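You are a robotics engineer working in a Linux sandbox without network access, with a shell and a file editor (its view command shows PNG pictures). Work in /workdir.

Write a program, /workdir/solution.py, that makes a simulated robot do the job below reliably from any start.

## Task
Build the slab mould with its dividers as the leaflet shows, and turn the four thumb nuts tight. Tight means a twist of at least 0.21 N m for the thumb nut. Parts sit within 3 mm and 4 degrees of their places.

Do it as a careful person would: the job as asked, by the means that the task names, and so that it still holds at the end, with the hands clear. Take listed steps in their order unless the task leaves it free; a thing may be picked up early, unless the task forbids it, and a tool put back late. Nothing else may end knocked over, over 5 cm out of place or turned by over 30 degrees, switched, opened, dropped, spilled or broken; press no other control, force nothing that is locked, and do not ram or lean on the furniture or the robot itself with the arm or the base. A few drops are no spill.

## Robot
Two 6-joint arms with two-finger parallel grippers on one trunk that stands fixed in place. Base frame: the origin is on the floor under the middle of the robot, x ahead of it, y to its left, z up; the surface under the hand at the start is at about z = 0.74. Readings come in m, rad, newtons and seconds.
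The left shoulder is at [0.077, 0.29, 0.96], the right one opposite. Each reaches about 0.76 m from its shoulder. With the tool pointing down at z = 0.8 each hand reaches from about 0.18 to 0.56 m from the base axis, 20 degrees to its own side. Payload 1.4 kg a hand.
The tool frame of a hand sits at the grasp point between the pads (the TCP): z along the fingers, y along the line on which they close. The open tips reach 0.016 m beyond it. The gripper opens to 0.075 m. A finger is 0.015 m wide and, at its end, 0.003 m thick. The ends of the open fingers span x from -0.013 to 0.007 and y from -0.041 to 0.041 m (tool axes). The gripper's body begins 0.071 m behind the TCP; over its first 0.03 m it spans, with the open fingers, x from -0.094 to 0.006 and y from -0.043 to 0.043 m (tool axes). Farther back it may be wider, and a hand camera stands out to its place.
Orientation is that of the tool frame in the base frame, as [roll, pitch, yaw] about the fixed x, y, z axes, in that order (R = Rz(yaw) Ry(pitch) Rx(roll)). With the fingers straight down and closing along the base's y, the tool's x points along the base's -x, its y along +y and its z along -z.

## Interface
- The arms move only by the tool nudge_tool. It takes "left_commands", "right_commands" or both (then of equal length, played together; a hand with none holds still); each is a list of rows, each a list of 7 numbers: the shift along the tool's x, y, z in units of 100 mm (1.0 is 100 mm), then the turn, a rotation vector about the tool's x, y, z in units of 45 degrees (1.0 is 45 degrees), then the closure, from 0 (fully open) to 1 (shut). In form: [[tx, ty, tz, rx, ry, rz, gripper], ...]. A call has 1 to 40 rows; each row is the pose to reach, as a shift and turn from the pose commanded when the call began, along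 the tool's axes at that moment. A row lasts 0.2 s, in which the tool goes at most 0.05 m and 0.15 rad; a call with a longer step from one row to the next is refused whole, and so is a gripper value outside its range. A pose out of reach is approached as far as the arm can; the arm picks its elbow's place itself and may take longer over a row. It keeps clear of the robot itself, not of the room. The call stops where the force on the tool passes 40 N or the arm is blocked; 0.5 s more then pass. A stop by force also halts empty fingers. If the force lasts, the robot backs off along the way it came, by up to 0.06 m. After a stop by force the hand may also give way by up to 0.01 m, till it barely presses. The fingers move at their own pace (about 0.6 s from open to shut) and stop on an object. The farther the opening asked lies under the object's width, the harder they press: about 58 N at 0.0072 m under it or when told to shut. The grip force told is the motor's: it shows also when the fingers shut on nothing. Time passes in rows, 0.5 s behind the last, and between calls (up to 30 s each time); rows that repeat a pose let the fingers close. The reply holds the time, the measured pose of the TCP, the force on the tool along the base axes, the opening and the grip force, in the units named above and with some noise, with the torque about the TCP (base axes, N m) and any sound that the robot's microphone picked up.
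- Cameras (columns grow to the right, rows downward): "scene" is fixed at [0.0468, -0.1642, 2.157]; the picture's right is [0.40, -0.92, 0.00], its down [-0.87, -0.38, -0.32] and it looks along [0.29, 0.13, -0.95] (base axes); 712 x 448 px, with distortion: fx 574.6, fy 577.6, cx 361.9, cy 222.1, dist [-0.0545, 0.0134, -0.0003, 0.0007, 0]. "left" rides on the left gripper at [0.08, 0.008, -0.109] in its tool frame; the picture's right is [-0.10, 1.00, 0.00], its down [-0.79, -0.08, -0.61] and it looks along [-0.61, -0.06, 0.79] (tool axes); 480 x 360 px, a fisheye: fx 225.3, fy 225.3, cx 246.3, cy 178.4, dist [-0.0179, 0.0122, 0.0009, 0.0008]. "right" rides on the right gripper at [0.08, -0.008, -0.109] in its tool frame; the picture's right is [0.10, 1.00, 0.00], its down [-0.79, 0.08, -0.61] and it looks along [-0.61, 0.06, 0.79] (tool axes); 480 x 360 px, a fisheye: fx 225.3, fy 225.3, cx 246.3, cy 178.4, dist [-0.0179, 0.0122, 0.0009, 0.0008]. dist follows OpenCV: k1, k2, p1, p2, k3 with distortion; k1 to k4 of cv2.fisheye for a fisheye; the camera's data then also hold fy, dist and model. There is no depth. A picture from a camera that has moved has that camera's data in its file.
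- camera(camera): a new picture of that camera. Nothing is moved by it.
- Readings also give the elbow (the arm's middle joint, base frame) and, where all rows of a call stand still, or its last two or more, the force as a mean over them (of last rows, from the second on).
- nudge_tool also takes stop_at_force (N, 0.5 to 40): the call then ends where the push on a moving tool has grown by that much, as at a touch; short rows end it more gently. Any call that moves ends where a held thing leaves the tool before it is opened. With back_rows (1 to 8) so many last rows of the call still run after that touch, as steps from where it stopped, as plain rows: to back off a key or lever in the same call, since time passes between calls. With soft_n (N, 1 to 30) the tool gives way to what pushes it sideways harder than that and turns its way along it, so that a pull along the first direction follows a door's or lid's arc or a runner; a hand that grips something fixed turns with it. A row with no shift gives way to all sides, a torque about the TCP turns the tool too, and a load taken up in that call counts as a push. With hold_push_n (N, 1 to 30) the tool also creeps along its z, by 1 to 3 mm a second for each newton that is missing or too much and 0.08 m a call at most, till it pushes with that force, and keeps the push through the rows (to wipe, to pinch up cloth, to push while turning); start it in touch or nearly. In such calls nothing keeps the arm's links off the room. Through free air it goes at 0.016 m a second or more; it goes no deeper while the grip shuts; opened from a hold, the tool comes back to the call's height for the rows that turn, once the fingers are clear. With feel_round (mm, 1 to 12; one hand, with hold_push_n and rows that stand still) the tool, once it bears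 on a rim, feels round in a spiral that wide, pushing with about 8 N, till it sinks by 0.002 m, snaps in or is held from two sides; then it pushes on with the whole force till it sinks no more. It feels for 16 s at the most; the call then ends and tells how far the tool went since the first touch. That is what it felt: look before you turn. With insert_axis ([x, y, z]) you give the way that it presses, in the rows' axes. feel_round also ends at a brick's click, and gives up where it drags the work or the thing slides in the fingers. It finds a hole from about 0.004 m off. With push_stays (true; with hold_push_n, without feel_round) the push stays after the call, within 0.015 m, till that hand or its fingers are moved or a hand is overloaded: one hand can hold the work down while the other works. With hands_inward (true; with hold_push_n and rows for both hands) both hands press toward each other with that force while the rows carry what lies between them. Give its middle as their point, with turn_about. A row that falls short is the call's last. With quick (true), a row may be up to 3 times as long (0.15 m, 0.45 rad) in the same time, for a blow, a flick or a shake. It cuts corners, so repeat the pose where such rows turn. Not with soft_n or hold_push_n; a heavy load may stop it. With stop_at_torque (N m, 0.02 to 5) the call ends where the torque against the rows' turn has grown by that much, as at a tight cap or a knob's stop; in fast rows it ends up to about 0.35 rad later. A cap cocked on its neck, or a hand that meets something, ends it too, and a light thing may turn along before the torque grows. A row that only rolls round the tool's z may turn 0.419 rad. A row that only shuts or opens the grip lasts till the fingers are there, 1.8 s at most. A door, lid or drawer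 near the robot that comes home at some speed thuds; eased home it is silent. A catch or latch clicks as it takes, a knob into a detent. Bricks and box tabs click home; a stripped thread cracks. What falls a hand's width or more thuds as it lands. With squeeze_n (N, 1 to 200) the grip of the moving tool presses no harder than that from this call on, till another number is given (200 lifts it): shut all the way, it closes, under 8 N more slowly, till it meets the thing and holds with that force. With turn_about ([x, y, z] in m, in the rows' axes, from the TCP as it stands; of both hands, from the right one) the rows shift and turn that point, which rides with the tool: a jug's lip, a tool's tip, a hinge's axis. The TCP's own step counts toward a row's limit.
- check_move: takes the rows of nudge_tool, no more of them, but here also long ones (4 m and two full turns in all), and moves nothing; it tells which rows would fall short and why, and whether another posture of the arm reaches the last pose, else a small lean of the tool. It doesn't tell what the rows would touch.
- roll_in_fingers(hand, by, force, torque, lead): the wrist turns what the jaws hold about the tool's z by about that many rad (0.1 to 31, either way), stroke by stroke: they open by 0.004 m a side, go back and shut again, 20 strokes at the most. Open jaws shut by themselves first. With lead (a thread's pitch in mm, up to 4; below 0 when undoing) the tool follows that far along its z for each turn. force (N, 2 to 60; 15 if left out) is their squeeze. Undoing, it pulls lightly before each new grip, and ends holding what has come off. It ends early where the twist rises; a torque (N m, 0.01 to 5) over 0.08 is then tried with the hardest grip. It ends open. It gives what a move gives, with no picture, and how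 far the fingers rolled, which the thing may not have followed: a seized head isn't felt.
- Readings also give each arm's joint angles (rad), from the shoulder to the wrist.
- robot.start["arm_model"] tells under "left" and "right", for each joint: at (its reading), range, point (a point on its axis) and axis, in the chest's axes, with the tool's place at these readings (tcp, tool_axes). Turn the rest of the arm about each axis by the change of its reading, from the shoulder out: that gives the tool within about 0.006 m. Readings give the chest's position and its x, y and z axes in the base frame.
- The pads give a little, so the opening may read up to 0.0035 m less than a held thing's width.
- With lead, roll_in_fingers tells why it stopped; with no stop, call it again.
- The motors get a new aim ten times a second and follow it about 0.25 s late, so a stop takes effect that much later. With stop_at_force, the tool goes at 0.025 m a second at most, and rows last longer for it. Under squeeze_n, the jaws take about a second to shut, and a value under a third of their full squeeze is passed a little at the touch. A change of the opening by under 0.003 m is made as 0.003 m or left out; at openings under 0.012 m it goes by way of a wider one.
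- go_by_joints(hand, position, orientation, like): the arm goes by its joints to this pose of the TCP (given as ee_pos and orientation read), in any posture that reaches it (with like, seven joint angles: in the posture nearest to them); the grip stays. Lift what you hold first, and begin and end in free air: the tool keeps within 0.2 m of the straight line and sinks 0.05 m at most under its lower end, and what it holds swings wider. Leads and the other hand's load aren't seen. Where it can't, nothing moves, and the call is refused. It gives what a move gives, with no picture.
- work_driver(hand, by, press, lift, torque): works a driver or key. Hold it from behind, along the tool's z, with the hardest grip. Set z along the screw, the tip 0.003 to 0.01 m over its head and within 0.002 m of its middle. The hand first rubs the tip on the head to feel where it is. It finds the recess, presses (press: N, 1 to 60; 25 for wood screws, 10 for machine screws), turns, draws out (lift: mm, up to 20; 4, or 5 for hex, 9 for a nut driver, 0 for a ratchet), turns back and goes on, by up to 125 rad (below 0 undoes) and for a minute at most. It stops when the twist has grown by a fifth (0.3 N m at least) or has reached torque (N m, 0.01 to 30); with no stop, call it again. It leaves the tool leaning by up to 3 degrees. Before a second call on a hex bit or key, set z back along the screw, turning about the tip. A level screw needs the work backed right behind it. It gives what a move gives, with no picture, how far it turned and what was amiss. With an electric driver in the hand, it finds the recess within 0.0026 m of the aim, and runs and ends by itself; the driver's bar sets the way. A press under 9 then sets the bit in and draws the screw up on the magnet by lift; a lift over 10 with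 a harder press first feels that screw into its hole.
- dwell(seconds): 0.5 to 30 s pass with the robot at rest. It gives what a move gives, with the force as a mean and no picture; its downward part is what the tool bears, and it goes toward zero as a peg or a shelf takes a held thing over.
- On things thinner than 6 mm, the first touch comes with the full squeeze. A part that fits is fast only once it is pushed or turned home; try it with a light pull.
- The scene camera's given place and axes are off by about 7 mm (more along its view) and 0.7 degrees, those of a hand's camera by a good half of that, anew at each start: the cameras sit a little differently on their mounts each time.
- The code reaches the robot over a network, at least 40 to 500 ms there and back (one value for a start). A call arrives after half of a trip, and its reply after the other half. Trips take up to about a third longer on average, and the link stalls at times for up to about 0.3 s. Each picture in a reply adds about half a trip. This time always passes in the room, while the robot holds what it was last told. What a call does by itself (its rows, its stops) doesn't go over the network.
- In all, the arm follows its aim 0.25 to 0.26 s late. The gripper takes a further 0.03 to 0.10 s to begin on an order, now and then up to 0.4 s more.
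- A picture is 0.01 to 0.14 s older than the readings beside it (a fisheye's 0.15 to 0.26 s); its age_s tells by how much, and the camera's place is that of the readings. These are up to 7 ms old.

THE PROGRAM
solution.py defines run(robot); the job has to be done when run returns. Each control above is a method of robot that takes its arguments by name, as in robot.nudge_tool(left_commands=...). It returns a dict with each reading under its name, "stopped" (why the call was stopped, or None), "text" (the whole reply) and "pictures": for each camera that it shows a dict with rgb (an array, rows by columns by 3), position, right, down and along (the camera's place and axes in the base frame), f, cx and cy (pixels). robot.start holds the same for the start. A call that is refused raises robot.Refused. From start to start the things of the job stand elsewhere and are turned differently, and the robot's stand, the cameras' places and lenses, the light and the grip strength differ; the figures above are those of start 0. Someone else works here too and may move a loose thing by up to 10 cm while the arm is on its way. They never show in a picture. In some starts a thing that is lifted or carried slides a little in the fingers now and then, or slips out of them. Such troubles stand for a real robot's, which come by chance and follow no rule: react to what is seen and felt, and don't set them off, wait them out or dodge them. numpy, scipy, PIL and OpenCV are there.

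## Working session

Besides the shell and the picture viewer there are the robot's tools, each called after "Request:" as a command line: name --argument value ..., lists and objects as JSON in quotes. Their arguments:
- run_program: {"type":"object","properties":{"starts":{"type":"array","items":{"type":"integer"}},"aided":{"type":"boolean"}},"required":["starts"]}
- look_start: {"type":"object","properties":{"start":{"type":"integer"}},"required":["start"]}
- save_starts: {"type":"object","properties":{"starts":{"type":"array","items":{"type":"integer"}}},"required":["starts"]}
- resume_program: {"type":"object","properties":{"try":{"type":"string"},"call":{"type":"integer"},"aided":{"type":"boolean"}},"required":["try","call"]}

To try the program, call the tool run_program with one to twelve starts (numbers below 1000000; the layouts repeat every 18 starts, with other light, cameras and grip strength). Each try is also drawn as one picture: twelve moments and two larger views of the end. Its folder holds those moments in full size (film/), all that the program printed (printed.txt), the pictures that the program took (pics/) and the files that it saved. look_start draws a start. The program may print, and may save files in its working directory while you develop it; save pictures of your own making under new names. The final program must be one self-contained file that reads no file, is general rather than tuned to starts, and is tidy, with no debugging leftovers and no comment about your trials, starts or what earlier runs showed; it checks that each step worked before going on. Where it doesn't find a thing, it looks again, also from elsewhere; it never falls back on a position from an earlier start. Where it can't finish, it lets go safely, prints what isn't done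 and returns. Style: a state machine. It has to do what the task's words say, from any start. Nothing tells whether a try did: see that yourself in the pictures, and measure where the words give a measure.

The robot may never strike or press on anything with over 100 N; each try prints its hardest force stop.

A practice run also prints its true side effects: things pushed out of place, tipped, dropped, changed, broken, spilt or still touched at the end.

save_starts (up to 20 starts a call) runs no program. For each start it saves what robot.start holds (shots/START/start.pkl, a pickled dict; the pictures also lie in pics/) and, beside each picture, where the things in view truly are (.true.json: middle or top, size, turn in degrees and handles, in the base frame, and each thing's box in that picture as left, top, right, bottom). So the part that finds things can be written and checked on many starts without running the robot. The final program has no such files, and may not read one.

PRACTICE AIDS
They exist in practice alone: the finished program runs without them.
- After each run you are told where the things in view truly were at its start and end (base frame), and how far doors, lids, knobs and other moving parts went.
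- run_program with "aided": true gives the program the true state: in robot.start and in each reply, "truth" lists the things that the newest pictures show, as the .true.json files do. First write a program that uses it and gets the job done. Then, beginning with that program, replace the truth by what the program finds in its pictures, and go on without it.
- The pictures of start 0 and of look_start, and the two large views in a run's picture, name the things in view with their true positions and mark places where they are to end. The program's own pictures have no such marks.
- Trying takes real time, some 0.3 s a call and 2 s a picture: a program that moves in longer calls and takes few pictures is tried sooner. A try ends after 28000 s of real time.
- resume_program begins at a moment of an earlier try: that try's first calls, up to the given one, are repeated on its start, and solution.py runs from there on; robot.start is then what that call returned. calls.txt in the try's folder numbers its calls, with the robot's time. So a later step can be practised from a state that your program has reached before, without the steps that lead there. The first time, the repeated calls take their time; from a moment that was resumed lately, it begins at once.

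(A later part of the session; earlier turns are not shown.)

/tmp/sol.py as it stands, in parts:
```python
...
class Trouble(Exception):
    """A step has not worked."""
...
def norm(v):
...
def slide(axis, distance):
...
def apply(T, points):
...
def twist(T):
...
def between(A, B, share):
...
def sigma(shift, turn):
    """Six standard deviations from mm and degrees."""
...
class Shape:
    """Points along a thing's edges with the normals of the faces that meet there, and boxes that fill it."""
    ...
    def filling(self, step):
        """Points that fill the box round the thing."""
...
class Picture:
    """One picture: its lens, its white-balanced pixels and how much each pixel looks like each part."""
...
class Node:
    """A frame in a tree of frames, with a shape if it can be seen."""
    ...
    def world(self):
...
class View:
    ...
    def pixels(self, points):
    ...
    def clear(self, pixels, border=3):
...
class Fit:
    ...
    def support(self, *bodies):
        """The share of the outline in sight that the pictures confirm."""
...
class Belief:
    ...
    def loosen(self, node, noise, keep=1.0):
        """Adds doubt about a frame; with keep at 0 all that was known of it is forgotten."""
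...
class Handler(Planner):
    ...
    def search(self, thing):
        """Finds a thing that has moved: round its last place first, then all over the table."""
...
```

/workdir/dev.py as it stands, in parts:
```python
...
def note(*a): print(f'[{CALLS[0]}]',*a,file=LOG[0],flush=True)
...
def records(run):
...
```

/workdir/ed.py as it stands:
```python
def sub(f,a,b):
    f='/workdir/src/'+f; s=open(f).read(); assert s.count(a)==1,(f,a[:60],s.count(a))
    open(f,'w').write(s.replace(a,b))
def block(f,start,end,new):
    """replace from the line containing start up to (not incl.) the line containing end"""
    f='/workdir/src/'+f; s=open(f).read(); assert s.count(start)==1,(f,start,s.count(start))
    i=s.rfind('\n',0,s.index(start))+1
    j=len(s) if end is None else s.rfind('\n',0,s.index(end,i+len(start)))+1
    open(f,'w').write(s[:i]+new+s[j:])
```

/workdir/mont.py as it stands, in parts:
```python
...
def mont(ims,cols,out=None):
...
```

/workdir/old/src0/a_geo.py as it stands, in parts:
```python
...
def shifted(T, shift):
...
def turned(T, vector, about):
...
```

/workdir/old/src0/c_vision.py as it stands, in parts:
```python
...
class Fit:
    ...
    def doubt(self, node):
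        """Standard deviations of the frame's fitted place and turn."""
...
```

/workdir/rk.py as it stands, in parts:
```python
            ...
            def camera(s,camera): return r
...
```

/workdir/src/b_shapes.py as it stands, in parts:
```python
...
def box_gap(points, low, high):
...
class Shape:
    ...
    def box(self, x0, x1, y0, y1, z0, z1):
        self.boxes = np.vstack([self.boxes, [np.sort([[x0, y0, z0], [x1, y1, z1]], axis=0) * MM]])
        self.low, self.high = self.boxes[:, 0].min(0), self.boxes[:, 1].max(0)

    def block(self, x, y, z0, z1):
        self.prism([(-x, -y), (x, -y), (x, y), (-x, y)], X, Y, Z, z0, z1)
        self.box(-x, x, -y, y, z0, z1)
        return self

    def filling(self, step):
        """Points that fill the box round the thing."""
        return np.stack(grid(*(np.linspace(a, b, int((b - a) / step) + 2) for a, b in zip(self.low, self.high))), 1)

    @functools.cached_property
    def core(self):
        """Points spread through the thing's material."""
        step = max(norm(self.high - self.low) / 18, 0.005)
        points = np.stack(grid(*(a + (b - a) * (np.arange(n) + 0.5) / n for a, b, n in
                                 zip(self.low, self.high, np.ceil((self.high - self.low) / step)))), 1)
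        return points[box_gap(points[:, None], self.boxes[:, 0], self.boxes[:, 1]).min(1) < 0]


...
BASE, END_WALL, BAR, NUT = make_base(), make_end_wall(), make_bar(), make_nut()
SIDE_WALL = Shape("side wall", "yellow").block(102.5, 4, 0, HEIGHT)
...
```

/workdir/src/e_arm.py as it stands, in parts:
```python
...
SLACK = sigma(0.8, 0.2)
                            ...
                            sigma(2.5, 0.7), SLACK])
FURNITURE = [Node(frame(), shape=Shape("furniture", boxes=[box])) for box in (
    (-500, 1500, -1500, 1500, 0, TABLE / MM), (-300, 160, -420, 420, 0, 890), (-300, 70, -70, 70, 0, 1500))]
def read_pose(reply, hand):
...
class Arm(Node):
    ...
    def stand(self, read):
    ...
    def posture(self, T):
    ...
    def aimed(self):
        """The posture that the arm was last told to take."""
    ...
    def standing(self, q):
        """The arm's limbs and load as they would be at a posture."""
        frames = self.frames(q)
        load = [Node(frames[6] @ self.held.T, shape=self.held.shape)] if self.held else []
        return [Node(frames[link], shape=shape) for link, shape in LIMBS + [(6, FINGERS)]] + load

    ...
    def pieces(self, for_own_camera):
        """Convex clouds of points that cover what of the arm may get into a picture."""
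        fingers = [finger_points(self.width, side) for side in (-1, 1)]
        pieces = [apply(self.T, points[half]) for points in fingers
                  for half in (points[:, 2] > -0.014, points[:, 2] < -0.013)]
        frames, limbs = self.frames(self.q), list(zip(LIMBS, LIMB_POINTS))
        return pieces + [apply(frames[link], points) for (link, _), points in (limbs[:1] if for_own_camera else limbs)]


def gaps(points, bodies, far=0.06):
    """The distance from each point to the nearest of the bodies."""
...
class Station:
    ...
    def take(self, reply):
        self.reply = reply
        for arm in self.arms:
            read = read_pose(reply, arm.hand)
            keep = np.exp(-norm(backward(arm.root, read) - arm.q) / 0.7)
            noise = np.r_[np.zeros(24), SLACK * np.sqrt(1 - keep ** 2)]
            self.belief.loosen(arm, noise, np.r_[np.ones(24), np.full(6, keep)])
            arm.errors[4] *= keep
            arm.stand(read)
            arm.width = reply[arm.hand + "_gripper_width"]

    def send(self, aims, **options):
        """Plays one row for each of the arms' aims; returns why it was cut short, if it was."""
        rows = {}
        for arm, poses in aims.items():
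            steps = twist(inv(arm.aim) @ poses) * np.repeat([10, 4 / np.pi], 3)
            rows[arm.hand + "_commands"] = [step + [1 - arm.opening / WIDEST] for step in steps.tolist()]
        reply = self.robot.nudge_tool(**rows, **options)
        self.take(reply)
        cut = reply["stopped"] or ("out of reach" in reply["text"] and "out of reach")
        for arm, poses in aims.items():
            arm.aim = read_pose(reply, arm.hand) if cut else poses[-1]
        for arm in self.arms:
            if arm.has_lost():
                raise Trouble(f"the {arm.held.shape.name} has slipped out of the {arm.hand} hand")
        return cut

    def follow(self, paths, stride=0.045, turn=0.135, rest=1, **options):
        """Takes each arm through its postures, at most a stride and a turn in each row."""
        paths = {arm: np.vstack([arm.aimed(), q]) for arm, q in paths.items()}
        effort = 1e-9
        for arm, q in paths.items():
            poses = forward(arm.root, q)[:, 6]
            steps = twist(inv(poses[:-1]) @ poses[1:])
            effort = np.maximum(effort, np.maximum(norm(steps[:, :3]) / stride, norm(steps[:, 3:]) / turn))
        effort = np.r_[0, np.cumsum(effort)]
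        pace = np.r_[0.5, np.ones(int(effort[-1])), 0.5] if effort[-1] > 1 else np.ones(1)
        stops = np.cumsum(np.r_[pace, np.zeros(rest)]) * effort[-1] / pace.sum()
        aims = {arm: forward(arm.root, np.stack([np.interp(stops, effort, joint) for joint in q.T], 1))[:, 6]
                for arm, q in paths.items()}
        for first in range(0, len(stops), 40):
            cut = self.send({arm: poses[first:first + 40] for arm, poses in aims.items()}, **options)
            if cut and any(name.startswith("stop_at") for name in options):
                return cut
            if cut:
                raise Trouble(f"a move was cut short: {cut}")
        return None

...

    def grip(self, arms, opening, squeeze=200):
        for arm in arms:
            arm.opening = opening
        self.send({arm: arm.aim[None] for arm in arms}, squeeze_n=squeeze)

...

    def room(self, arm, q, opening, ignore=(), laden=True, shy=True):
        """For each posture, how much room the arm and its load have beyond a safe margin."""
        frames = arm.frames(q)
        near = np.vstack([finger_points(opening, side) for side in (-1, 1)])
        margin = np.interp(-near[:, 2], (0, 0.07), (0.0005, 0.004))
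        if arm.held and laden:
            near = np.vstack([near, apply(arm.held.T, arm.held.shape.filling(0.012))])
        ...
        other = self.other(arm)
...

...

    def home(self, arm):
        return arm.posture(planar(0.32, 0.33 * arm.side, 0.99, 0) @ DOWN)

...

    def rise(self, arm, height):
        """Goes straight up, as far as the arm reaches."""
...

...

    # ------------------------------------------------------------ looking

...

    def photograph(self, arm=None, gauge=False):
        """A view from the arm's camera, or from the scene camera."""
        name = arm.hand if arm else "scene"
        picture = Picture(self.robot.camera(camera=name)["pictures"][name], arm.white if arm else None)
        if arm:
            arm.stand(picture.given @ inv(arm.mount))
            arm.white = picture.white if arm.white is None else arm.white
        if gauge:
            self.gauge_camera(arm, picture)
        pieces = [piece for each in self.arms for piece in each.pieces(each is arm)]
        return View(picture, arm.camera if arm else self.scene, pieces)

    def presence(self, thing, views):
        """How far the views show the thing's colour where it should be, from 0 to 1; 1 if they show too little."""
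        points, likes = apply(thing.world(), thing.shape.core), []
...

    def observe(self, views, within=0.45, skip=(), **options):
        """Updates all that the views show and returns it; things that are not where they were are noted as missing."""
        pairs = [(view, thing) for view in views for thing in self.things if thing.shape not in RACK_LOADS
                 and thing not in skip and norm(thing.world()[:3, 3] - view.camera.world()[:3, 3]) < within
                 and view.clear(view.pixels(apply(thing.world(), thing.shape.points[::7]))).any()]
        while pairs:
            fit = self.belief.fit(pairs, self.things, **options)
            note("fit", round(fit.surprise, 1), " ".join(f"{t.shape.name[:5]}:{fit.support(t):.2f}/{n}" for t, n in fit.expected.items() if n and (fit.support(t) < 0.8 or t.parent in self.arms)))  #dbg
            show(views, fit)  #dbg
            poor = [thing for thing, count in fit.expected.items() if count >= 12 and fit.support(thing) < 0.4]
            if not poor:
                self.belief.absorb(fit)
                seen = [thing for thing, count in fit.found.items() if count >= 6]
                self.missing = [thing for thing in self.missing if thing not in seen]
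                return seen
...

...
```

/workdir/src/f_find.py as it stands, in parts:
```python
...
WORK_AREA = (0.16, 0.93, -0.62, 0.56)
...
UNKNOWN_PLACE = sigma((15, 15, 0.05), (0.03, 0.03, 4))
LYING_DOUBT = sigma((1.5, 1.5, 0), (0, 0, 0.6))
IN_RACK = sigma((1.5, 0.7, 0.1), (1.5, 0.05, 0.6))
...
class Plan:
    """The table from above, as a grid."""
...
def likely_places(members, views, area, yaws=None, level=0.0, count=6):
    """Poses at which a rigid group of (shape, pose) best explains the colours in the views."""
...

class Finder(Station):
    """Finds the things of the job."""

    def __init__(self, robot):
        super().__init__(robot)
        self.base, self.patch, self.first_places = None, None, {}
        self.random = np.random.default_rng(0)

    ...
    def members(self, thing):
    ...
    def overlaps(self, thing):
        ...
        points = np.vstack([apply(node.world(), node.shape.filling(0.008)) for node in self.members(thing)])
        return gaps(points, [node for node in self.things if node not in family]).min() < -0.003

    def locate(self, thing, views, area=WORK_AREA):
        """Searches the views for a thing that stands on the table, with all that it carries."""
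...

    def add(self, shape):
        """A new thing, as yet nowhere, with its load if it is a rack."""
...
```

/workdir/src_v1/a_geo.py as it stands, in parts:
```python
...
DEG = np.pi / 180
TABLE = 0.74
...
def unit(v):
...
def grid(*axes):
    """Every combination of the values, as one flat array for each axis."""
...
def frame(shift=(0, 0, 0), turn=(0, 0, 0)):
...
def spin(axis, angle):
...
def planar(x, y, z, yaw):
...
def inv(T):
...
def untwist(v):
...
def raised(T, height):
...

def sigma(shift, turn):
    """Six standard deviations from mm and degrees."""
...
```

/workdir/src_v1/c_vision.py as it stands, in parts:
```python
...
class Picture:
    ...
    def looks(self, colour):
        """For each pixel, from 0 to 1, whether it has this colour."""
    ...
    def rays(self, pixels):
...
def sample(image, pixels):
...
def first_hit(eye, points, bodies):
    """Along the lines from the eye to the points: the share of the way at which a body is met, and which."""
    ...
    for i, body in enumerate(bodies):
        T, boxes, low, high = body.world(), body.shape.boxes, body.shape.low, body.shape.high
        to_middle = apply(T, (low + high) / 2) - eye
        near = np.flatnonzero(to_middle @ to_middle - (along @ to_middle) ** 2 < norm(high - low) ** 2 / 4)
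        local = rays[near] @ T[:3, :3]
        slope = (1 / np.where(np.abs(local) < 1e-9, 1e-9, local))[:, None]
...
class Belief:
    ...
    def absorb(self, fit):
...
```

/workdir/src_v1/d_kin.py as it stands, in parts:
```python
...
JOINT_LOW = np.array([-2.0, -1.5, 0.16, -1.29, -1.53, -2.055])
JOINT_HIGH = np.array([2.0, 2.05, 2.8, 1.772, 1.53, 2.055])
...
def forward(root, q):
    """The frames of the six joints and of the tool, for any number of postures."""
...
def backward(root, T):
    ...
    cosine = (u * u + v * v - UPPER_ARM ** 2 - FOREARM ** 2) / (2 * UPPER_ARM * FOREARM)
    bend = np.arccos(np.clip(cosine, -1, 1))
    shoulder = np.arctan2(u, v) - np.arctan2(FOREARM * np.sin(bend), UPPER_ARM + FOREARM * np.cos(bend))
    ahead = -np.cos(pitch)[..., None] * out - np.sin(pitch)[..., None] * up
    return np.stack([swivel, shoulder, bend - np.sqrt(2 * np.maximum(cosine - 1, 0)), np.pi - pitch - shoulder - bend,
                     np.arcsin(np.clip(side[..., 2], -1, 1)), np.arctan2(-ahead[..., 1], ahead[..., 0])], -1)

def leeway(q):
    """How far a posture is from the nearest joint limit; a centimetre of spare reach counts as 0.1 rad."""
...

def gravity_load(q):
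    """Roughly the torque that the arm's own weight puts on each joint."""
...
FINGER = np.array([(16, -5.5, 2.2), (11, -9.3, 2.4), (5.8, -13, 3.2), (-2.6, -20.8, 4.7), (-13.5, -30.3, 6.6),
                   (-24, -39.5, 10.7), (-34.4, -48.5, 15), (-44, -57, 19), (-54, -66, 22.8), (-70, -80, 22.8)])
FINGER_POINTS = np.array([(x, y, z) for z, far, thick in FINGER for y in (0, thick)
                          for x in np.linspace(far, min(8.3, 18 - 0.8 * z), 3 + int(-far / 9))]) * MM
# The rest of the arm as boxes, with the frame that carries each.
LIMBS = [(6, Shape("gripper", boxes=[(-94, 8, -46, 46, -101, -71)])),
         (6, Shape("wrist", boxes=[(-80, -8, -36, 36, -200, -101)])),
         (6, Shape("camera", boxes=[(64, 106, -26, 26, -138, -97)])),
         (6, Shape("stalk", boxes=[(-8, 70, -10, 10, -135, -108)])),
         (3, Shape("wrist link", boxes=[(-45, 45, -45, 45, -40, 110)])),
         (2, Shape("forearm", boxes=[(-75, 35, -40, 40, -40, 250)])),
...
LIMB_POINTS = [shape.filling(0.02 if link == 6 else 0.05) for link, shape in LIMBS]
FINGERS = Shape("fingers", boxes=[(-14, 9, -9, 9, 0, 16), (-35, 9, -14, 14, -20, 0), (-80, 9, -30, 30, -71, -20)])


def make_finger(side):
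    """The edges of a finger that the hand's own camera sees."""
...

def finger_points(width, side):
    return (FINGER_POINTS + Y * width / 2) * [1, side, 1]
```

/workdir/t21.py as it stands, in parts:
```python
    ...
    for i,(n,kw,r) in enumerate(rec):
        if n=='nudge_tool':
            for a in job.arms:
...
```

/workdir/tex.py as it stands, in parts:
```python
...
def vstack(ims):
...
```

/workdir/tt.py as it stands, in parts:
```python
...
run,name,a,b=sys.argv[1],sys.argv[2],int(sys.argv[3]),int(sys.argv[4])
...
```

```bash
cd /workdir; export OMP_NUM_THREADS=1 OPENBLAS_NUM_THREADS=1; sed -n 100,113p runs/015_start4/log.txt | cut -c1-200; sed -n 106,122p runs/015_start15/log.txt | grep -v cand| cut -c1-200; python tt.py 015_start15 nut 13 18 | cut -c1-220; python tt.py 015_start4 nut 13 21 | cut -c1-220; python - <<'E'
import cv2,glob
from mont import mont
ims=[cv2.imread(sorted(glob.glob(f'runs/{r}/fits/{c:04d}_*.jpg'))[0]) for r,c in (('015_start15',15),('015_start4',17),('015_start2',245),('015_start7',464))]
cv2.imwrite('v/a.png',mont(ims,2))
E
```

```text
[13]   candidate thumb nut [ 0.174 -0.16 ] 0 0.44
[13]   candidate thumb nut [0.342 0.544] 0 0.42
[13]   locate thumb nut 0.95 [255]
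[13] fit 1.1 short:0.75/511
[13] == choose t 12.9
[13] == arrange t 12.9
[13] goal base [ 0.508 -0.057] 89 [ 0.428 -0.027] 90
[13] == pick t 12.9
[13] grasp thumb nut [0.359 0.032] left cost 0.5 along -1 tilt 5 lean 0 to [0.362 0.202 0.74 ] False
[15] fit 1.7 
[17] fit 1.7 short:0.76/38
[18]     miss [-0.  -0.7 -1.3] [0.1 0.8 1.4] [ 1.  6. -9.  6.  5. -3.]
[19] gripped [35.0]
[19] TROUBLE pick the thumb nut is not between the fingers
[13] goal base [ 0.545 -0.101] 90 [ 0.465 -0.081] 90
[13] == pick t 14.8
[13] grasp thumb nut [ 0.405 -0.093] right cost 0.7 along 0 tilt 5 lean 0 to [ 0.423 -0.354  0.74 ] False
[15] fit 2.1 short:0.42/8 short:0.75/9 short:0.57/30 thumb:0.77/13 thumb:0.00/33
[15]   poor [('thumb nut', 0.0)]
[15] fit 2.1 short:0.42/8 short:0.75/9 short:0.57/30 thumb:0.77/13
[15] TROUBLE pick the thumb nut is not where it was
[15] == recover t 32.0
[17] == choose t 35.7
[17] == find t 35.7
[18] viewpoint right 2.55 [ 0.56  0.36  1.58  0.93  0.22 -0.23]
[20] fit 2.1 short:0.50/12 short:0.50/14 thumb:0.25/4
13 camer scene [0.396, -0.247, 0.748]/-7.0/0 [0.412, 0.003, 0.748]/-48.0/0 [0.424, -0.304, 0.748]/-162.0/0
14 nudge right n=10 t=32.0 [0.4033, -0.0941, 0.7975] F[-1.9, -0.8, -0.6] w0.0497 q[ 0.53  0.76  1.27  1.04 -0.02  0.18] 
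15 camer right [ 0.3235 -0.1317  0.9005][0.396, -0.247, 0.748]/-7.0/0 [0.412, 0.003, 0.748]/-48.0/0 [0.424, -0.304, 0.748]/-162.0/0
16 nudge left n=1 t=33.7 [0.3217, 0.3315, 0.9898] F[-0.2, 0.0, -0.3] w0.0 q[0.1  0.13 1.4  1.6  0.   0.1 ] right n=1 t=33.7 [0.4018, -0.0939, 0.797] F[-0.4, 1.1, 0.0] w0.0497 q[ 0.53  0.75  1.28  1.04 -0.02  0.18] 
17 nudge right n=6 t=35.7 [0.4015, -0.0947, 0.8854] F[0.5, -0.2, -0.3] w0.0497 q[ 0.53  0.64  1.1   1.33 -0.02  0.18] 
18 camer scene [0.396, -0.247, 0.748]/-7.0/0 [0.412, 0.003, 0.748]/-48.0/0 [0.424, -0.304, 0.748]/-162.0/0
13 camer scene [0.369, -0.091, 0.748]/-23.0/0 [0.36, 0.03, 0.748]/46.0/0 [0.368, -0.199, 0.748]/166.0/0
14 nudge left n=11 t=28.1 [0.3572, 0.0295, 0.7989] F[0.7, -1.3, -0.8] w0.05 q[-0.68  0.73  1.31  1.04  0.03 -0.68] 
15 camer left [0.2697 0.0386 0.9014][0.369, -0.091, 0.748]/-23.0/0 [0.36, 0.03, 0.748]/46.0/0 [0.368, -0.199, 0.748]/166.0/0
16 nudge left n=2 t=29.4 [0.3602, 0.029, 0.7876] F[0.5, -0.4, 0.2] w0.05 q[-0.68  0.75  1.33  0.99  0.03 -0.68] 
17 camer left [0.2715 0.0381 0.8893][0.369, -0.091, 0.748]/-23.0/0 [0.36, 0.03, 0.748]/46.0/0 [0.368, -0.199, 0.748]/166.0/0
18 nudge left n=4 t=31.2 [0.3585, 0.0286, 0.7582] F[-0.8, 0.7, -0.4] w0.05 q[-0.68  0.81  1.36  0.9   0.04 -0.69] 
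19 nudge left n=1 t=32.7 [0.3576, 0.0325, 0.7575] F[2.4, -1.5, 4.0] w0.035 q[-0.68  0.81  1.35  0.93  0.05 -0.69] 
20 nudge left n=1 t=33.5 [0.3572, 0.0324, 0.7577] F[4.3, -1.9, 1.1] w0.035 q[-0.69  0.81  1.35  0.93  0.06 -0.69] right n=1 t=33.5 [0.3209, -0.3315, 0.9913] F[-0.1, -0.4, -0.7] w0.0 q[-0.1   0.13  1.4   1.61 -0.01 -0.1 ]
21 nudge left n=1 t=35.4 [0.3569, 0.0377, 0.7585] F[0.6, 0.9, 2.5] w0.0479 q[-0.68  0.81  1.35  0.94  0.07 -0.69] 
```

View /workdir/v/a.png

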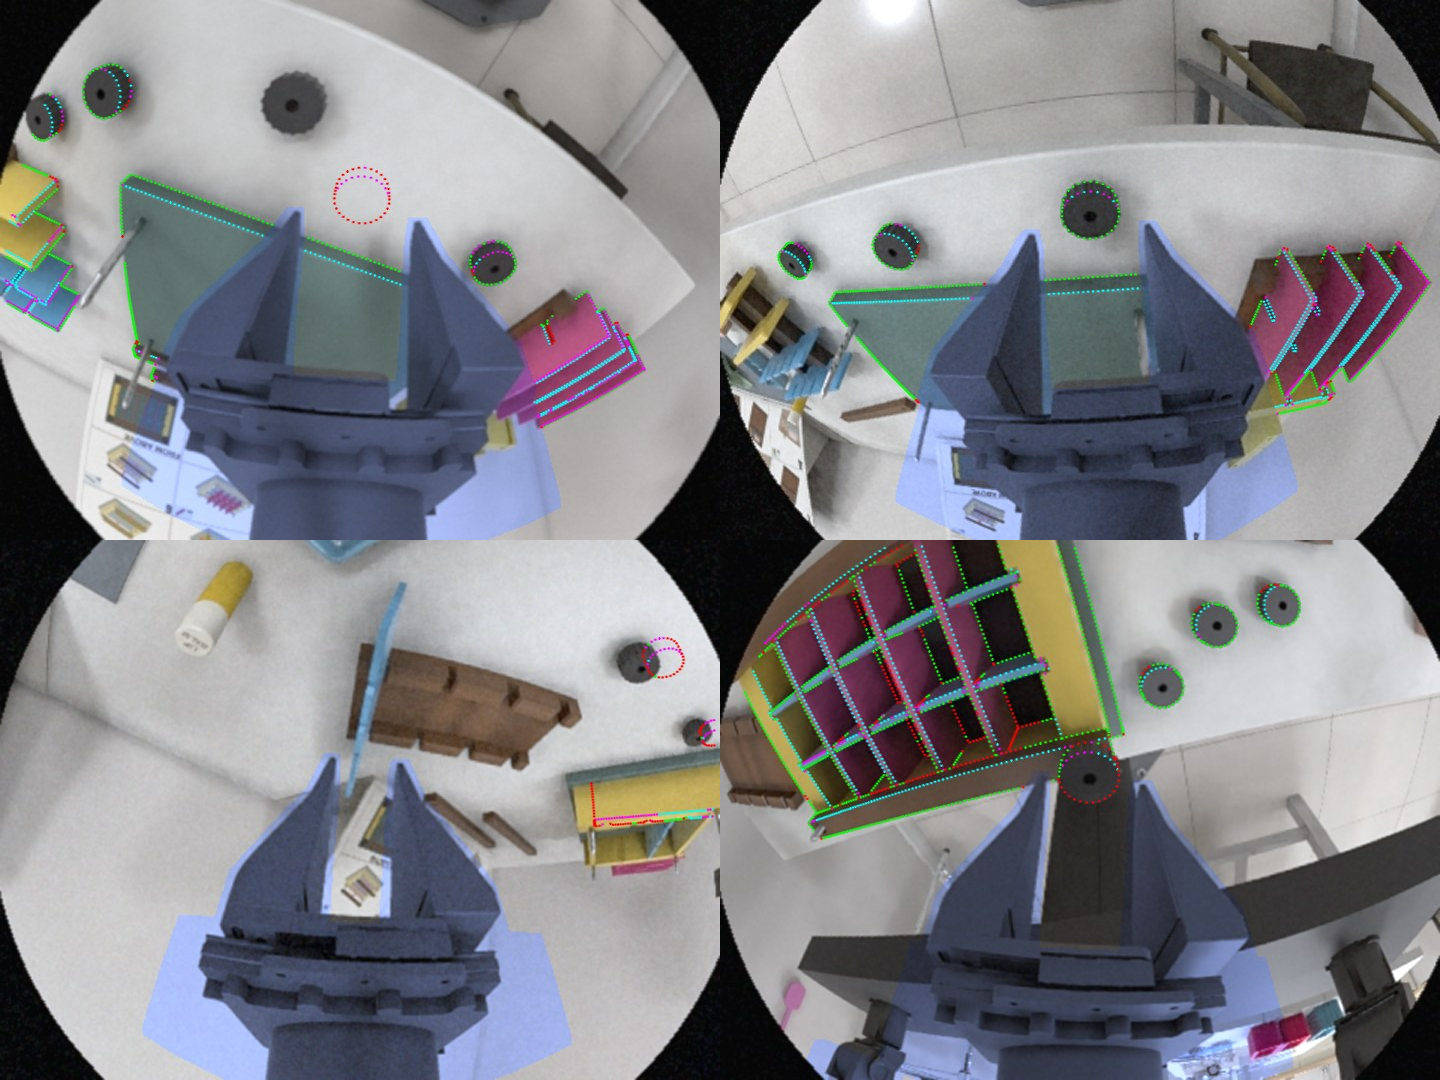

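```bash
cd /workdir; rm -rf src_v2; cp -r src src_v2; cat > /tmp/e1.py <<'E'
from ed import *
# ---- kinematics
sub('d_kin.py','''    bend = np.arccos(np.clip(cosine, -1, 1))
''','''    bend = np.arccos(np.clip(cosine, -1, 1)) - np.sqrt(2 * np.clip(cosine - 1, 0, 2))
''')
sub('d_kin.py','''    return np.stack([swivel, shoulder, bend - np.sqrt(2 * np.maximum(cosine - 1, 0)), np.pi - pitch - shoulder - bend,
''','''    return np.stack([swivel, shoulder, bend, np.pi - pitch - shoulder - bend,
''')
sub('d_kin.py','''def gravity_load(q):''','''def within_limits(q):
    """The nearest posture that the joints allow; an arm that is too straight bends without turning the tool."""
    return np.clip(q + np.maximum(JOINT_LOW - q, 0)[..., 2:3] * [0, -0.5, 1, -0.5, 0, 0], JOINT_LOW, JOINT_HIGH)


def gravity_load(q):''')
block('d_kin.py','FINGER_POINTS = np.array','# The rest of the arm','''FINGER_FACE = np.array([(x, thick, z) for z, far, thick in FINGER
                        for x in np.linspace(far, min(8.3, 18 - 0.8 * z), 3 + int(-far / 11))]) * MM
''')
sub('d_kin.py','''(-45, 45, -45, 45, -40, 110)''','''(-58, 58, -58, 58, -50, 110)''')
block('d_kin.py','FINGERS = Shape("fingers"','def make_finger','''

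''')
block('d_kin.py','def finger_points(width, side):',None,'''def finger_points(side, narrow, wide, layers=2):
    """Points through the space that a finger takes up at openings from narrow to wide."""
    return np.linspace(FINGER_FACE * [1, 0, 1] + Y * narrow / 2, FINGER_FACE + Y * wide / 2, layers).reshape(-1, 3) * [1, side, 1]


@functools.cache
def finger_shape(width):
    """Both fingers as boxes, at an opening in mm."""
    return Shape("fingers", boxes=[(far, 8.3, side * width / 2, side * (width / 2 + thick), z, tip)
                                   for (tip, _, _), (z, far, thick) in zip(FINGER, FINGER[1:]) for side in (-1, 1)])
''')
# ---- arm
sub('e_arm.py','''        return [Node(frames[link], shape=shape) for link, shape in LIMBS + [(6, FINGERS)]] + load''',
'''        return [Node(frames[link], shape=shape) for link, shape in [(6, finger_shape(round(self.width / MM)))] + LIMBS] + load''')
sub('e_arm.py','''[finger_points(self.width, side) for side in (-1, 1)]''','''[finger_points(side, self.width, self.width) for side in (-1, 1)]''')
sub('e_arm.py','''FURNITURE = [''','''STRIDE, TURN_STRIDE, JOINT_STRIDE = 0.04, 0.12, 0.1
GUARD_FORCE = 16
WIDE_SEARCH = (24, 16, 12, 8, 5, 3, 2.5)
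FURNITURE = [''')
block('e_arm.py','def follow(self, paths','def grip(self, arms','''    def follow(self, paths, stride=STRIDE, turn=TURN_STRIDE, rest=1, **options):
        """Takes each arm through its postures, gently starting and ending, at most a stride and a turn in each row."""
        paths = {arm: np.vstack([arm.aimed(), q]) for arm, q in paths.items()}
        effort = 1e-9
        for arm, q in paths.items():
            poses = forward(arm.root, q)[:, 6]
            steps = twist(inv(poses[:-1]) @ poses[1:])
            effort = np.maximum(effort, np.max([norm(steps[:, :3]) / stride, norm(steps[:, 3:]) / turn,
                                                np.abs(np.diff(q[:, :5], axis=0)).max(1) / JOINT_STRIDE], 0))
        effort, run_up = np.r_[0, np.cumsum(effort)], np.ceil(np.max(stride) / 0.0125)
        for count in itertools.count(1):
            pace = np.minimum(np.minimum(np.arange(1, count + 1), np.arange(count, 0, -1)) / run_up, 1)
            if pace.sum() >= effort[-1]:
                break
        stops = np.cumsum(np.r_[pace, np.zeros(rest)]) * effort[-1] / pace.sum()
        aims = {arm: forward(arm.root, np.stack([np.interp(stops, effort, joint) for joint in q.T], 1))[:, 6]
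                for arm, q in paths.items()}
        for first in range(0, len(stops), 40):
            cut = self.send({arm: poses[first:first + 40] for arm, poses in aims.items()}, **options)
            if cut and any(name.startswith("stop_at") for name in options):
                return cut
            if cut:
                raise Trouble(f"a move was cut short: {cut}")
        return None

    def line(self, arm, *poses):
        """Aims that take the tool along straight lines, with allowance for how far it trails them."""
        corners = [arm.T, *poses]
        q = arm.posture(np.concatenate([between(A, B, np.linspace(0.1, 1, 10)) for A, B in zip(corners, poses)]))
        if leeway(q[-1]) < -0.04:
            raise Trouble("a pose is out of reach")
        return within_limits(within_limits(q) + arm.aimed() - arm.q)

    def straight(self, arm, *poses, stride=0.02, **options):
        return self.follow({arm: self.line(arm, *poses)}, stride, **options)

    def settle(self, arm, T, tolerance=0.7 * MM, tries=3):
        """Moves on until the tool and its load are this near the pose; returns whether its way was free."""
        points = apply(arm.held.T, arm.held.shape.filling(1)) if arm.held else 0.03 * np.eye(3)
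        for _ in range(tries):
            miss = apply(arm.T, points) - apply(T, points)
            note("    miss", (miss.mean(0) / MM).round(1), (np.abs(miss).max(0) / MM).round(1), ((arm.aimed() - arm.q) * 1e3).round())  #dbg
            if norm(miss * [1, 1, 0.5]).max() < tolerance:
                break
            if self.straight(arm, T, stride=0.01, rest=0, stop_at_force=GUARD_FORCE):
                return False
        return True

''')
block('e_arm.py','def room(self, arm, q','def home(self, arm)','''    def room(self, arm, q, openings, ignore=(), laden=True, shy=True):
        """For each posture, how much room the arm and its load have beyond a safe margin."""
        frames = arm.frames(q)
        near = np.vstack([finger_points(side, min(openings), max(openings), 4) for side in (-1, 1)])
        margin = np.interp(-near[:, 2], (0, 0.07), (0.0004, 0.004))
        if arm.held and laden:
            near = np.vstack([near, apply(arm.held.T, arm.held.shape.filling(0.012))])
        points = np.concatenate([apply(frames[..., 6, :, :], near)] + [
            apply(frames[..., link, :, :], cloud) for (link, _), cloud in zip(LIMBS, LIMB_POINTS)], -2)
        margin = np.r_[margin, np.zeros(len(near) - len(margin)), np.full(points.shape[-2] - len(near), 0.006)]
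        bodies = [body for body in self.things + self.obstacles if body is not arm.held and body not in ignore]
        room = (gaps(points, bodies) - margin).min(-1)
        other = self.other(arm)
        return np.minimum(room, gaps(points, other.standing(other.q)).min(-1) - 0.02) if shy else room

    def route(self, arm, start, goal):
        """Postures from start to goal, with the arm raised on the way as far as it takes, and the room at each."""
        share = np.linspace(0, 1, 25)[:, None]
        line = start + (goal - start) * share ** 2 * (3 - 2 * share)
        hump, best = np.sin(np.pi * share) ** 0.8, (-np.inf, None)
        for rise, fold in ((0, 0), (0.1, 0), (0.2, 0.05), (0.3, 0.15), (0.45, 0.35), (0.7, 0.8)):
            q = line + hump * [0, -rise, fold, 0.7 * (rise - fold), 0, 0]
            q[1:-1] = within_limits(q[1:-1])
            room = self.room(arm, q, (arm.width, max(arm.width, arm.opening)))
            least = np.minimum(room[0] + 0.12 * share[:, 0], room[-1] + 0.12 * share[::-1, 0])
            worth = np.min(room - np.minimum(least, 0.032)) - 0.01 * rise
            if room[-1] > -0.003 and np.all(room > np.minimum(least - 0.1 * hump[:, 0] ** 3, 0.008) - 0.001) and worth > best[0]:
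                best = (worth, (q, room))
            if best[0] > -0.01 * rise - 0.002:
                break
        return best[1]

''')
block('e_arm.py','def rise(self, arm, height)','# ------------------------------------------------------------ looking','''    def rise(self, arm, height, way=Z):
        """Goes straight up, or another way, as far as the arm reaches."""
        poses = slide(way, np.linspace(0, height, 12)) @ arm.T
        spare = leeway(arm.posture(poses))
        self.straight(arm, poses[np.sum(np.cumprod(spare[1:] > min(spare[0], 0) - 0.02))])

    def travel(self, arm, goal):
        """Goes through free air, slowly where there is little room; the other arm makes way if it has to."""
        if norm(goal - arm.aimed()) < 0.005:
            return
        other = self.other(arm)
        legs = [self.route(arm, arm.aimed(), goal)]
        if None in legs:
            away = self.route(other, other.aimed(), self.home(other))
            if away:
                self.go_along(other, *away)
                legs = [self.route(arm, arm.aimed(), goal)]
        if None in legs:
            legs = [self.route(arm, arm.aimed(), self.home(arm)), self.route(arm, self.home(arm), goal)]
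        if None in legs:
            raise Trouble(f"the {arm.hand} arm has no free way")
        for leg in legs:
            self.go_along(arm, *leg)

    def go_along(self, arm, q, room):
        self.follow({arm: q}, np.clip(0.008 + np.convolve(room, np.ones(3) / 3, "same"), 0.012, STRIDE))

''')
block('e_arm.py','def photograph(self, arm=None','if gauge:','''    def photograph(self, arm=None, gauge=False):
        """A view from the arm's camera, once it has come to rest, or from the scene camera."""
        name = arm.hand if arm else "scene"
        for _ in range(4):
            picture = Picture(self.robot.camera(camera=name)["pictures"][name], arm.white if arm else None)
            if not arm:
                break
            before = arm.T
            arm.stand(picture.given @ inv(arm.mount))
            arm.white = picture.white if arm.white is None else arm.white
            if norm(twist(inv(before) @ arm.T) / sigma(2.2, 0.5)) < 1:
                break
            note("  still moving", (twist(inv(before) @ arm.T) / sigma(1, 1)).round(1))  #dbg
''')
block('e_arm.py','def observe(self, views','note("fit"','''    def observe(self, views, within=0.45, skip=(), **options):
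        """Updates all that the views show and returns it; things that are not where they were are noted as missing."""
        pairs = [(view, thing) for view in views for thing in self.things
                 if thing not in skip and norm(thing.world()[:3, 3] - view.camera.world()[:3, 3]) < within
                 and view.clear(view.pixels(apply(thing.world(), thing.shape.points[::7]))).any()]
        while pairs:
            fit = self.belief.fit(pairs, self.things, **options)
            if fit.support(*fit.found) < 0.5 and not options:
                note("  relocalising", round(fit.support(*fit.found), 2))  #dbg
                options = {"reaches": WIDE_SEARCH}
                for arm in {view.camera.parent for view in views} - {None}:
                    self.belief.loosen(arm, np.r_[np.zeros(24), 5 * SLACK])
                continue
''')
E
python /tmp/e1.py; grep -n "FINGERS\|finger_points\|WIDE_SEARCH" src/*.py
```

```text
src/d_kin.py:92:def finger_points(side, narrow, wide, layers=2):
src/e_arm.py:9:WIDE_SEARCH = (24, 16, 12, 8, 5, 3, 2.5)
src/e_arm.py:81:        fingers = [finger_points(side, self.width, self.width) for side in (-1, 1)]
src/e_arm.py:207:        near = np.vstack([finger_points(side, min(openings), max(openings), 4) for side in (-1, 1)])
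src/e_arm.py:319:                options = {"reaches": WIDE_SEARCH}
src/h_hand.py:8:WIDE_SEARCH = (24, 16, 12, 8, 5, 3, 2.5)
src/h_hand.py:97:            seen = self.observe(views, reaches=WIDE_SEARCH)
src/h_hand.py:160:        if not set(self.members(thing)) & set(self.look(*arms, reaches=WIDE_SEARCH)):
```

```bash
cd /workdir; export OMP_NUM_THREADS=1 OPENBLAS_NUM_THREADS=1; python - <<'E'
from dev import *
import re
seen={}
for run in sorted(os.listdir('runs')):
    if run[:3] not in('014','015'): continue
    for i,(n,kw,r) in enumerate(records(run)):
        if n=='nudge_tool' and r['stopped']:
            k=re.sub(r'[-\d.]+','#',r['stopped']); seen.setdefault(k,[]).append((run,i,r['stopped']))
for k,v in seen.items(): print(len(v),v[0])
E
```

```text
38 ('014_start0', 23, "stopped in row 4 (right hand): the force on the tool changed by as much as was asked; the commanded pose now lies on the row's line, as far along as the tool got")
3 ('014_start0', 507, 'stopped in row 5 (right hand): the torque grew by the amount asked; the commanded pose is now the measured one')
4 ('014_start0', 613, 'stopped in row 3 (left hand): the torque grew by the amount asked; the commanded pose is now the measured one')
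28 ('014_start12', 117, "stopped in row 5 (left hand): the force on the tool changed by as much as was asked; the commanded pose now lies on the row's line, as far along as the tool got")
1 ('014_start5', 24, 'stopped in row 4 (right hand): the held thing left the tool; the commanded pose is now the measured one')
1 ('015_start1', 19, 'stopped in row 1 (left hand): the force on the tool passed its limit at 44 N (the readings are from after the stop); the commanded pose is now the measured one')
1 ('015_start1', 244, 'stopped in row 7 (left hand): the arm was blocked (arm near the other arm); the commanded pose is now the measured one')
1 ('015_start10', 337, 'stopped in row 5 (left hand): the held thing left the tool; the commanded pose is now the measured one')
```

```bash
cd /workdir; cat > /tmp/e2.py <<'E'
from ed import *
sub('a_geo.py','''def sigma(shift, turn):''','''def lengthwise(T):
    """The same frame, in units of six standard deviations."""


def sigma(shift, turn):''') if 0 else None
s=open('/workdir/src/a_geo.py').read()
open('/workdir/src/a_geo.py','w').write(s+'''

def as_seen_from(T, doubt):
    """Six standard deviations in the axes of a frame that is turned by T."""
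    return np.sqrt(doubt.reshape(2, 3) ** 2 @ T[:3, :3] ** 2).ravel()
''')
sub('b_shapes.py','''        self.low, self.high = self.boxes[:, 0].min(0), self.boxes[:, 1].max(0)
''','''        self.low, self.high = self.boxes[:, 0].min(0), self.boxes[:, 1].max(0)
        self.middle, self.size = (self.low + self.high) / 2, self.high - self.low
''')
sub('b_shapes.py','''    @functools.cached_property
    def core(self):''','''    def turned(self, axis, angle):
        """A turn about the thing's middle."""
        return frame(self.middle) @ spin(axis, angle) @ frame(-self.middle)

    @functools.cached_property
    def core(self):''')
sub('b_shapes.py','''        step = max(norm(self.high - self.low) / 18, 0.005)
        points = np.stack(grid(*(a + (b - a) * (np.arange(n) + 0.5) / n for a, b, n in
                                 zip(self.low, self.high, np.ceil((self.high - self.low) / step)))), 1)
        return points[box_gap(points[:, None], self.boxes[:, 0], self.boxes[:, 1]).min(1) < 0]
''','''        counts = np.ceil(self.size / max(norm(self.size) / 18, 0.005))
        points = self.low + self.size * np.stack(grid(*((np.arange(n) + 0.5) / n for n in counts)), 1)
        return points[box_gap(points[:, None], self.boxes[:, 0], self.boxes[:, 1]).min(1) < 0]

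    @functools.cached_property
    def skin(self):
        """Patches that cover the box round the thing: their middles, and their normals times their areas."""
        counts, patches = np.ceil(self.size / max(norm(self.size) / 13, 0.008)), []
        for axis, sign in itertools.product(np.eye(3), (-1, 1)):
            shares = np.stack(grid(*([(sign + 1) / 2] if on else (np.arange(n) + 0.5) / n for n, on in zip(counts, axis))), 1)
            area = self.size.prod() / (self.size @ axis) / len(shares)
            patches += [(point, sign * area * axis) for point in self.low + self.size * shares]
        return np.swapaxes(patches, 0, 1)
''')
sub('c_vision.py','''        T, boxes, low, high = body.world(), body.shape.boxes, body.shape.low, body.shape.high
        to_middle = apply(T, (low + high) / 2) - eye
        near = np.flatnonzero(to_middle @ to_middle - (along @ to_middle) ** 2 < norm(high - low) ** 2 / 4)
''','''        T, boxes = body.world(), body.shape.boxes
        to_middle = apply(T, body.shape.middle) - eye
        near = np.flatnonzero(to_middle @ to_middle - (along @ to_middle) ** 2 < norm(body.shape.size) ** 2 / 4)
''')
sub('e_arm.py','''            arm.aim = read_pose(reply, arm.hand) if cut else poses[-1]
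''','''            read = read_pose(reply, arm.hand)
            if cut and "row's line" in cut:
                way = np.concatenate([between(A, B, np.linspace(0, 1, 10)) for A, B in zip([arm.aim, *poses], poses)])
                read = way[np.argmin(norm(way[:, :3, 3] - read[:3, 3]))]
            arm.aim = read if cut else poses[-1]
''')
# ---- finder
sub('f_find.py','''LYING_DOUBT =''','''UNKNOWN_POSE = sigma(6, 7)
LYING_DOUBT =''')
sub('f_find.py','''class Finder(Station):''','''class Clues:
    """What one view says about a part that may lie anyhow: where its colour shows and no known thing explains it."""

    def __init__(self, view, shape, known):
        self.view, self.shape, self.eye = view, shape, view.camera.world()[:3, 3]
        pixels = np.stack(np.meshgrid(*(np.arange(0, n, 2.0) for n in view.picture.size)), -1)
        depth, which = first_hit(self.eye, apply(view.camera.world(), view.picture.rays(pixels.reshape(-1, 2))), known)
        alike = np.array([thing.shape.colour == shape.colour for thing in known] + [False], np.uint8)
        explained = cv2.dilate(alike[which].reshape(pixels.shape[:2]), np.ones((3, 3), np.uint8))
        votes = np.minimum(2 * sample(view.picture.looks(shape.colour), pixels) - 0.8, 1.2 * (1 - explained))
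        self.votes = (votes * view.clear(pixels)).astype(np.float32)
        self.depth = np.minimum(depth, 9).reshape(pixels.shape[:2]).astype(np.float32)

    def at(self, points):
        pixels = self.view.pixels(points) / 2
        return sample(self.votes, pixels) * (norm(points - self.eye) < sample(self.depth, pixels) + 0.004)

    def merit(self, poses):
        """How much of the colour the part would cover at each pose, less what it would cover of other colours."""
        middles, normals = self.shape.skin
        points = apply(poses, middles)
        facing = np.sum(normals @ np.swapaxes(poses[:, :3, :3], 1, 2) * unit(self.eye - points), -1)
        return np.sum(np.maximum(facing, 0) * self.at(points), 1)


def likely_poses(shape, views, area, known, random, count=4):
    """Poses at which a fallen part best explains the colours in the views, by a random search."""
    clues = [Clues(view, shape, known) for view in views]

    def merit(poses):
        poses = poses @ frame(-shape.middle)
        sunk = np.maximum(-0.001 - gaps(apply(poses, shape.core), known + FURNITURE[:1], 0), 0).mean(1)
        return sum(each.merit(poses) for each in clues) - 3 * norm(shape.size) * sunk

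    plan = Plan(*area, 0.005)
    points = np.concatenate([plan.points(height) for height in np.arange(0.003, 0.1, 0.008)])
    votes = sum(each.at(points) for each in clues).ravel()
    middles = points.reshape(-1, 3)[random.choice(np.argsort(-votes)[:150 if shape is NUT else 600], 3000)]
    yaw, roll = random.uniform(-np.pi, np.pi, (2, len(middles)))
    poses = planar(*middles.T, yaw) @ spin(Y, random.normal(0, 10 * DEG, len(middles))) @ spin(X, roll)
    poses = poses[np.argsort(-merit(poses))[:48]]
    for spread in np.geomspace(1, 0.12, 14):
        steps = random.normal(0, spread * sigma((22, 10, 10), (35, 10, 12)), (len(poses), 20, 6))
        steps *= random.random(steps.shape) < 0.5
        steps[:, 0] = 0
        tried = poses[:, None] @ untwist(steps)
        merits = merit(tried.reshape(-1, 4, 4)).reshape(len(poses), -1)
        poses = tried[np.arange(len(poses)), merits.argmax(1)][np.argsort(-merits.max(1))[:max(len(poses) - 3, 16)]]
    distinct = []
    for T in poses:
        if all(norm((T - other)[:3, 3]) > 0.01 or np.abs(np.sum(T * other, 0)[:3]).min() < 0.95 for other in distinct):
            distinct.append(T)
    return [T @ frame(-shape.middle) for T in distinct[:count]]


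def laid_flat(shape, T):
    """The nearest pose with a face on the table, or None if the part is not near one."""
    k = np.argmax(np.abs(T[2, :3]))
    up = T[:3, k] * np.sign(T[2, k])
    level = spin(unit(np.cross(up, Z)), np.arccos(min(up[2], 1)))
    flat = frame(apply(T, shape.middle)) @ level @ frame(-apply(T, shape.middle)) @ T
    flat = raised(flat, TABLE - apply(flat, shape.filling(1))[:, 2].min())
    return flat if norm(apply(flat, shape.filling(1)) - apply(T, shape.filling(1))).max() < 0.005 else None


class Finder(Station):''')
block('f_find.py','def locate(self, thing, views','def add(self, shape)','''    def try_places(self, thing, views, guesses, enough):
        """Fits the thing to the views from each (pose, doubt) and keeps the best; returns whether it is good."""
        family, before, best = self.family(thing), thing.T, (0, None, None)
        pairs = [(view, node) for view in views for node in family]
        for number, (thing.T, doubt) in enumerate(guesses, 1):
            self.belief.loosen(thing, doubt, keep=0)
            if not self.overlaps(thing):
                fit = self.belief.fit(pairs, self.things, reaches=(10, 7, 5, 3, 2.5))
                merit = sum(fit.details.values()) * fit.support(*family)
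                note("  locate", thing.shape.name, thing.T[:3, 3].round(3), thing.T[2, :3].round(1), round(fit.support(*family), 2), sum(fit.details.values()))  #dbg
                if fit.support(*family) > 0.45 and merit > best[0]:
                    best = (merit, fit, doubt)
            if best[1] and best[1].support(*family) > enough and number % 2 == 0:
                break
        thing.T = before
        if best[1]:
            self.belief.loosen(thing, best[2], keep=0)
            self.belief.absorb(best[1])
        return best[1] is not None

    def locate(self, thing, views, area=WORK_AREA, anyhow=False):
        """Searches the views for a thing that stands on the table with all that it carries, or that lies anyhow."""
        group = [(node.shape, inv(thing.world()) @ node.world()) for node in self.members(thing)]
        guesses = [(place @ spin(Z, yaw), UNKNOWN_PLACE) for place in likely_places(group, views, area, count=3 if anyhow else 6)
                   for yaw in (0, np.pi)]
        if not anyhow:
            return self.try_places(thing, views, guesses, 0.72)
        shape, known = thing.shape, [other for other in self.things if other is not thing]
        guesses += [(pose @ shape.turned(X, roll), UNKNOWN_POSE) for pose in likely_poses(shape, views, area, known, self.random)
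                    for roll in (0, np.pi)]
        if not self.try_places(thing, views, guesses, 1):
            return False
        if thing.T[2, 2] < 0 and shape in (END_WALL, SIDE_WALL, BAR):
            thing.T = thing.T @ shape.turned(Y, np.pi)
        flat = laid_flat(shape, thing.T)
        thing.T = thing.T if flat is None else flat
        self.belief.loosen(thing, self.lying_doubt(thing), keep=0)
        return True

    def lying_doubt(self, thing):
        """How a thing that rests on something may have shifted."""
        return sigma(1.2, 1.2) if laid_flat(thing.shape, thing.T) is None else as_seen_from(thing.T, LYING_DOUBT)

''')
sub('f_find.py','''        return gaps(points, [node for node in self.things if node not in family]).min() < -0.003''',
'''        return np.mean(gaps(points, [node for node in self.things if node not in family]) < -0.002) > 0.1''')
sub('f_find.py','''        self.base, self.patch, self.first_places = None, None, {}
''','''        self.base, self.patch, self.first_places = None, None, {}
''')
E
python /tmp/e2.py
```

```text
(no output)
```

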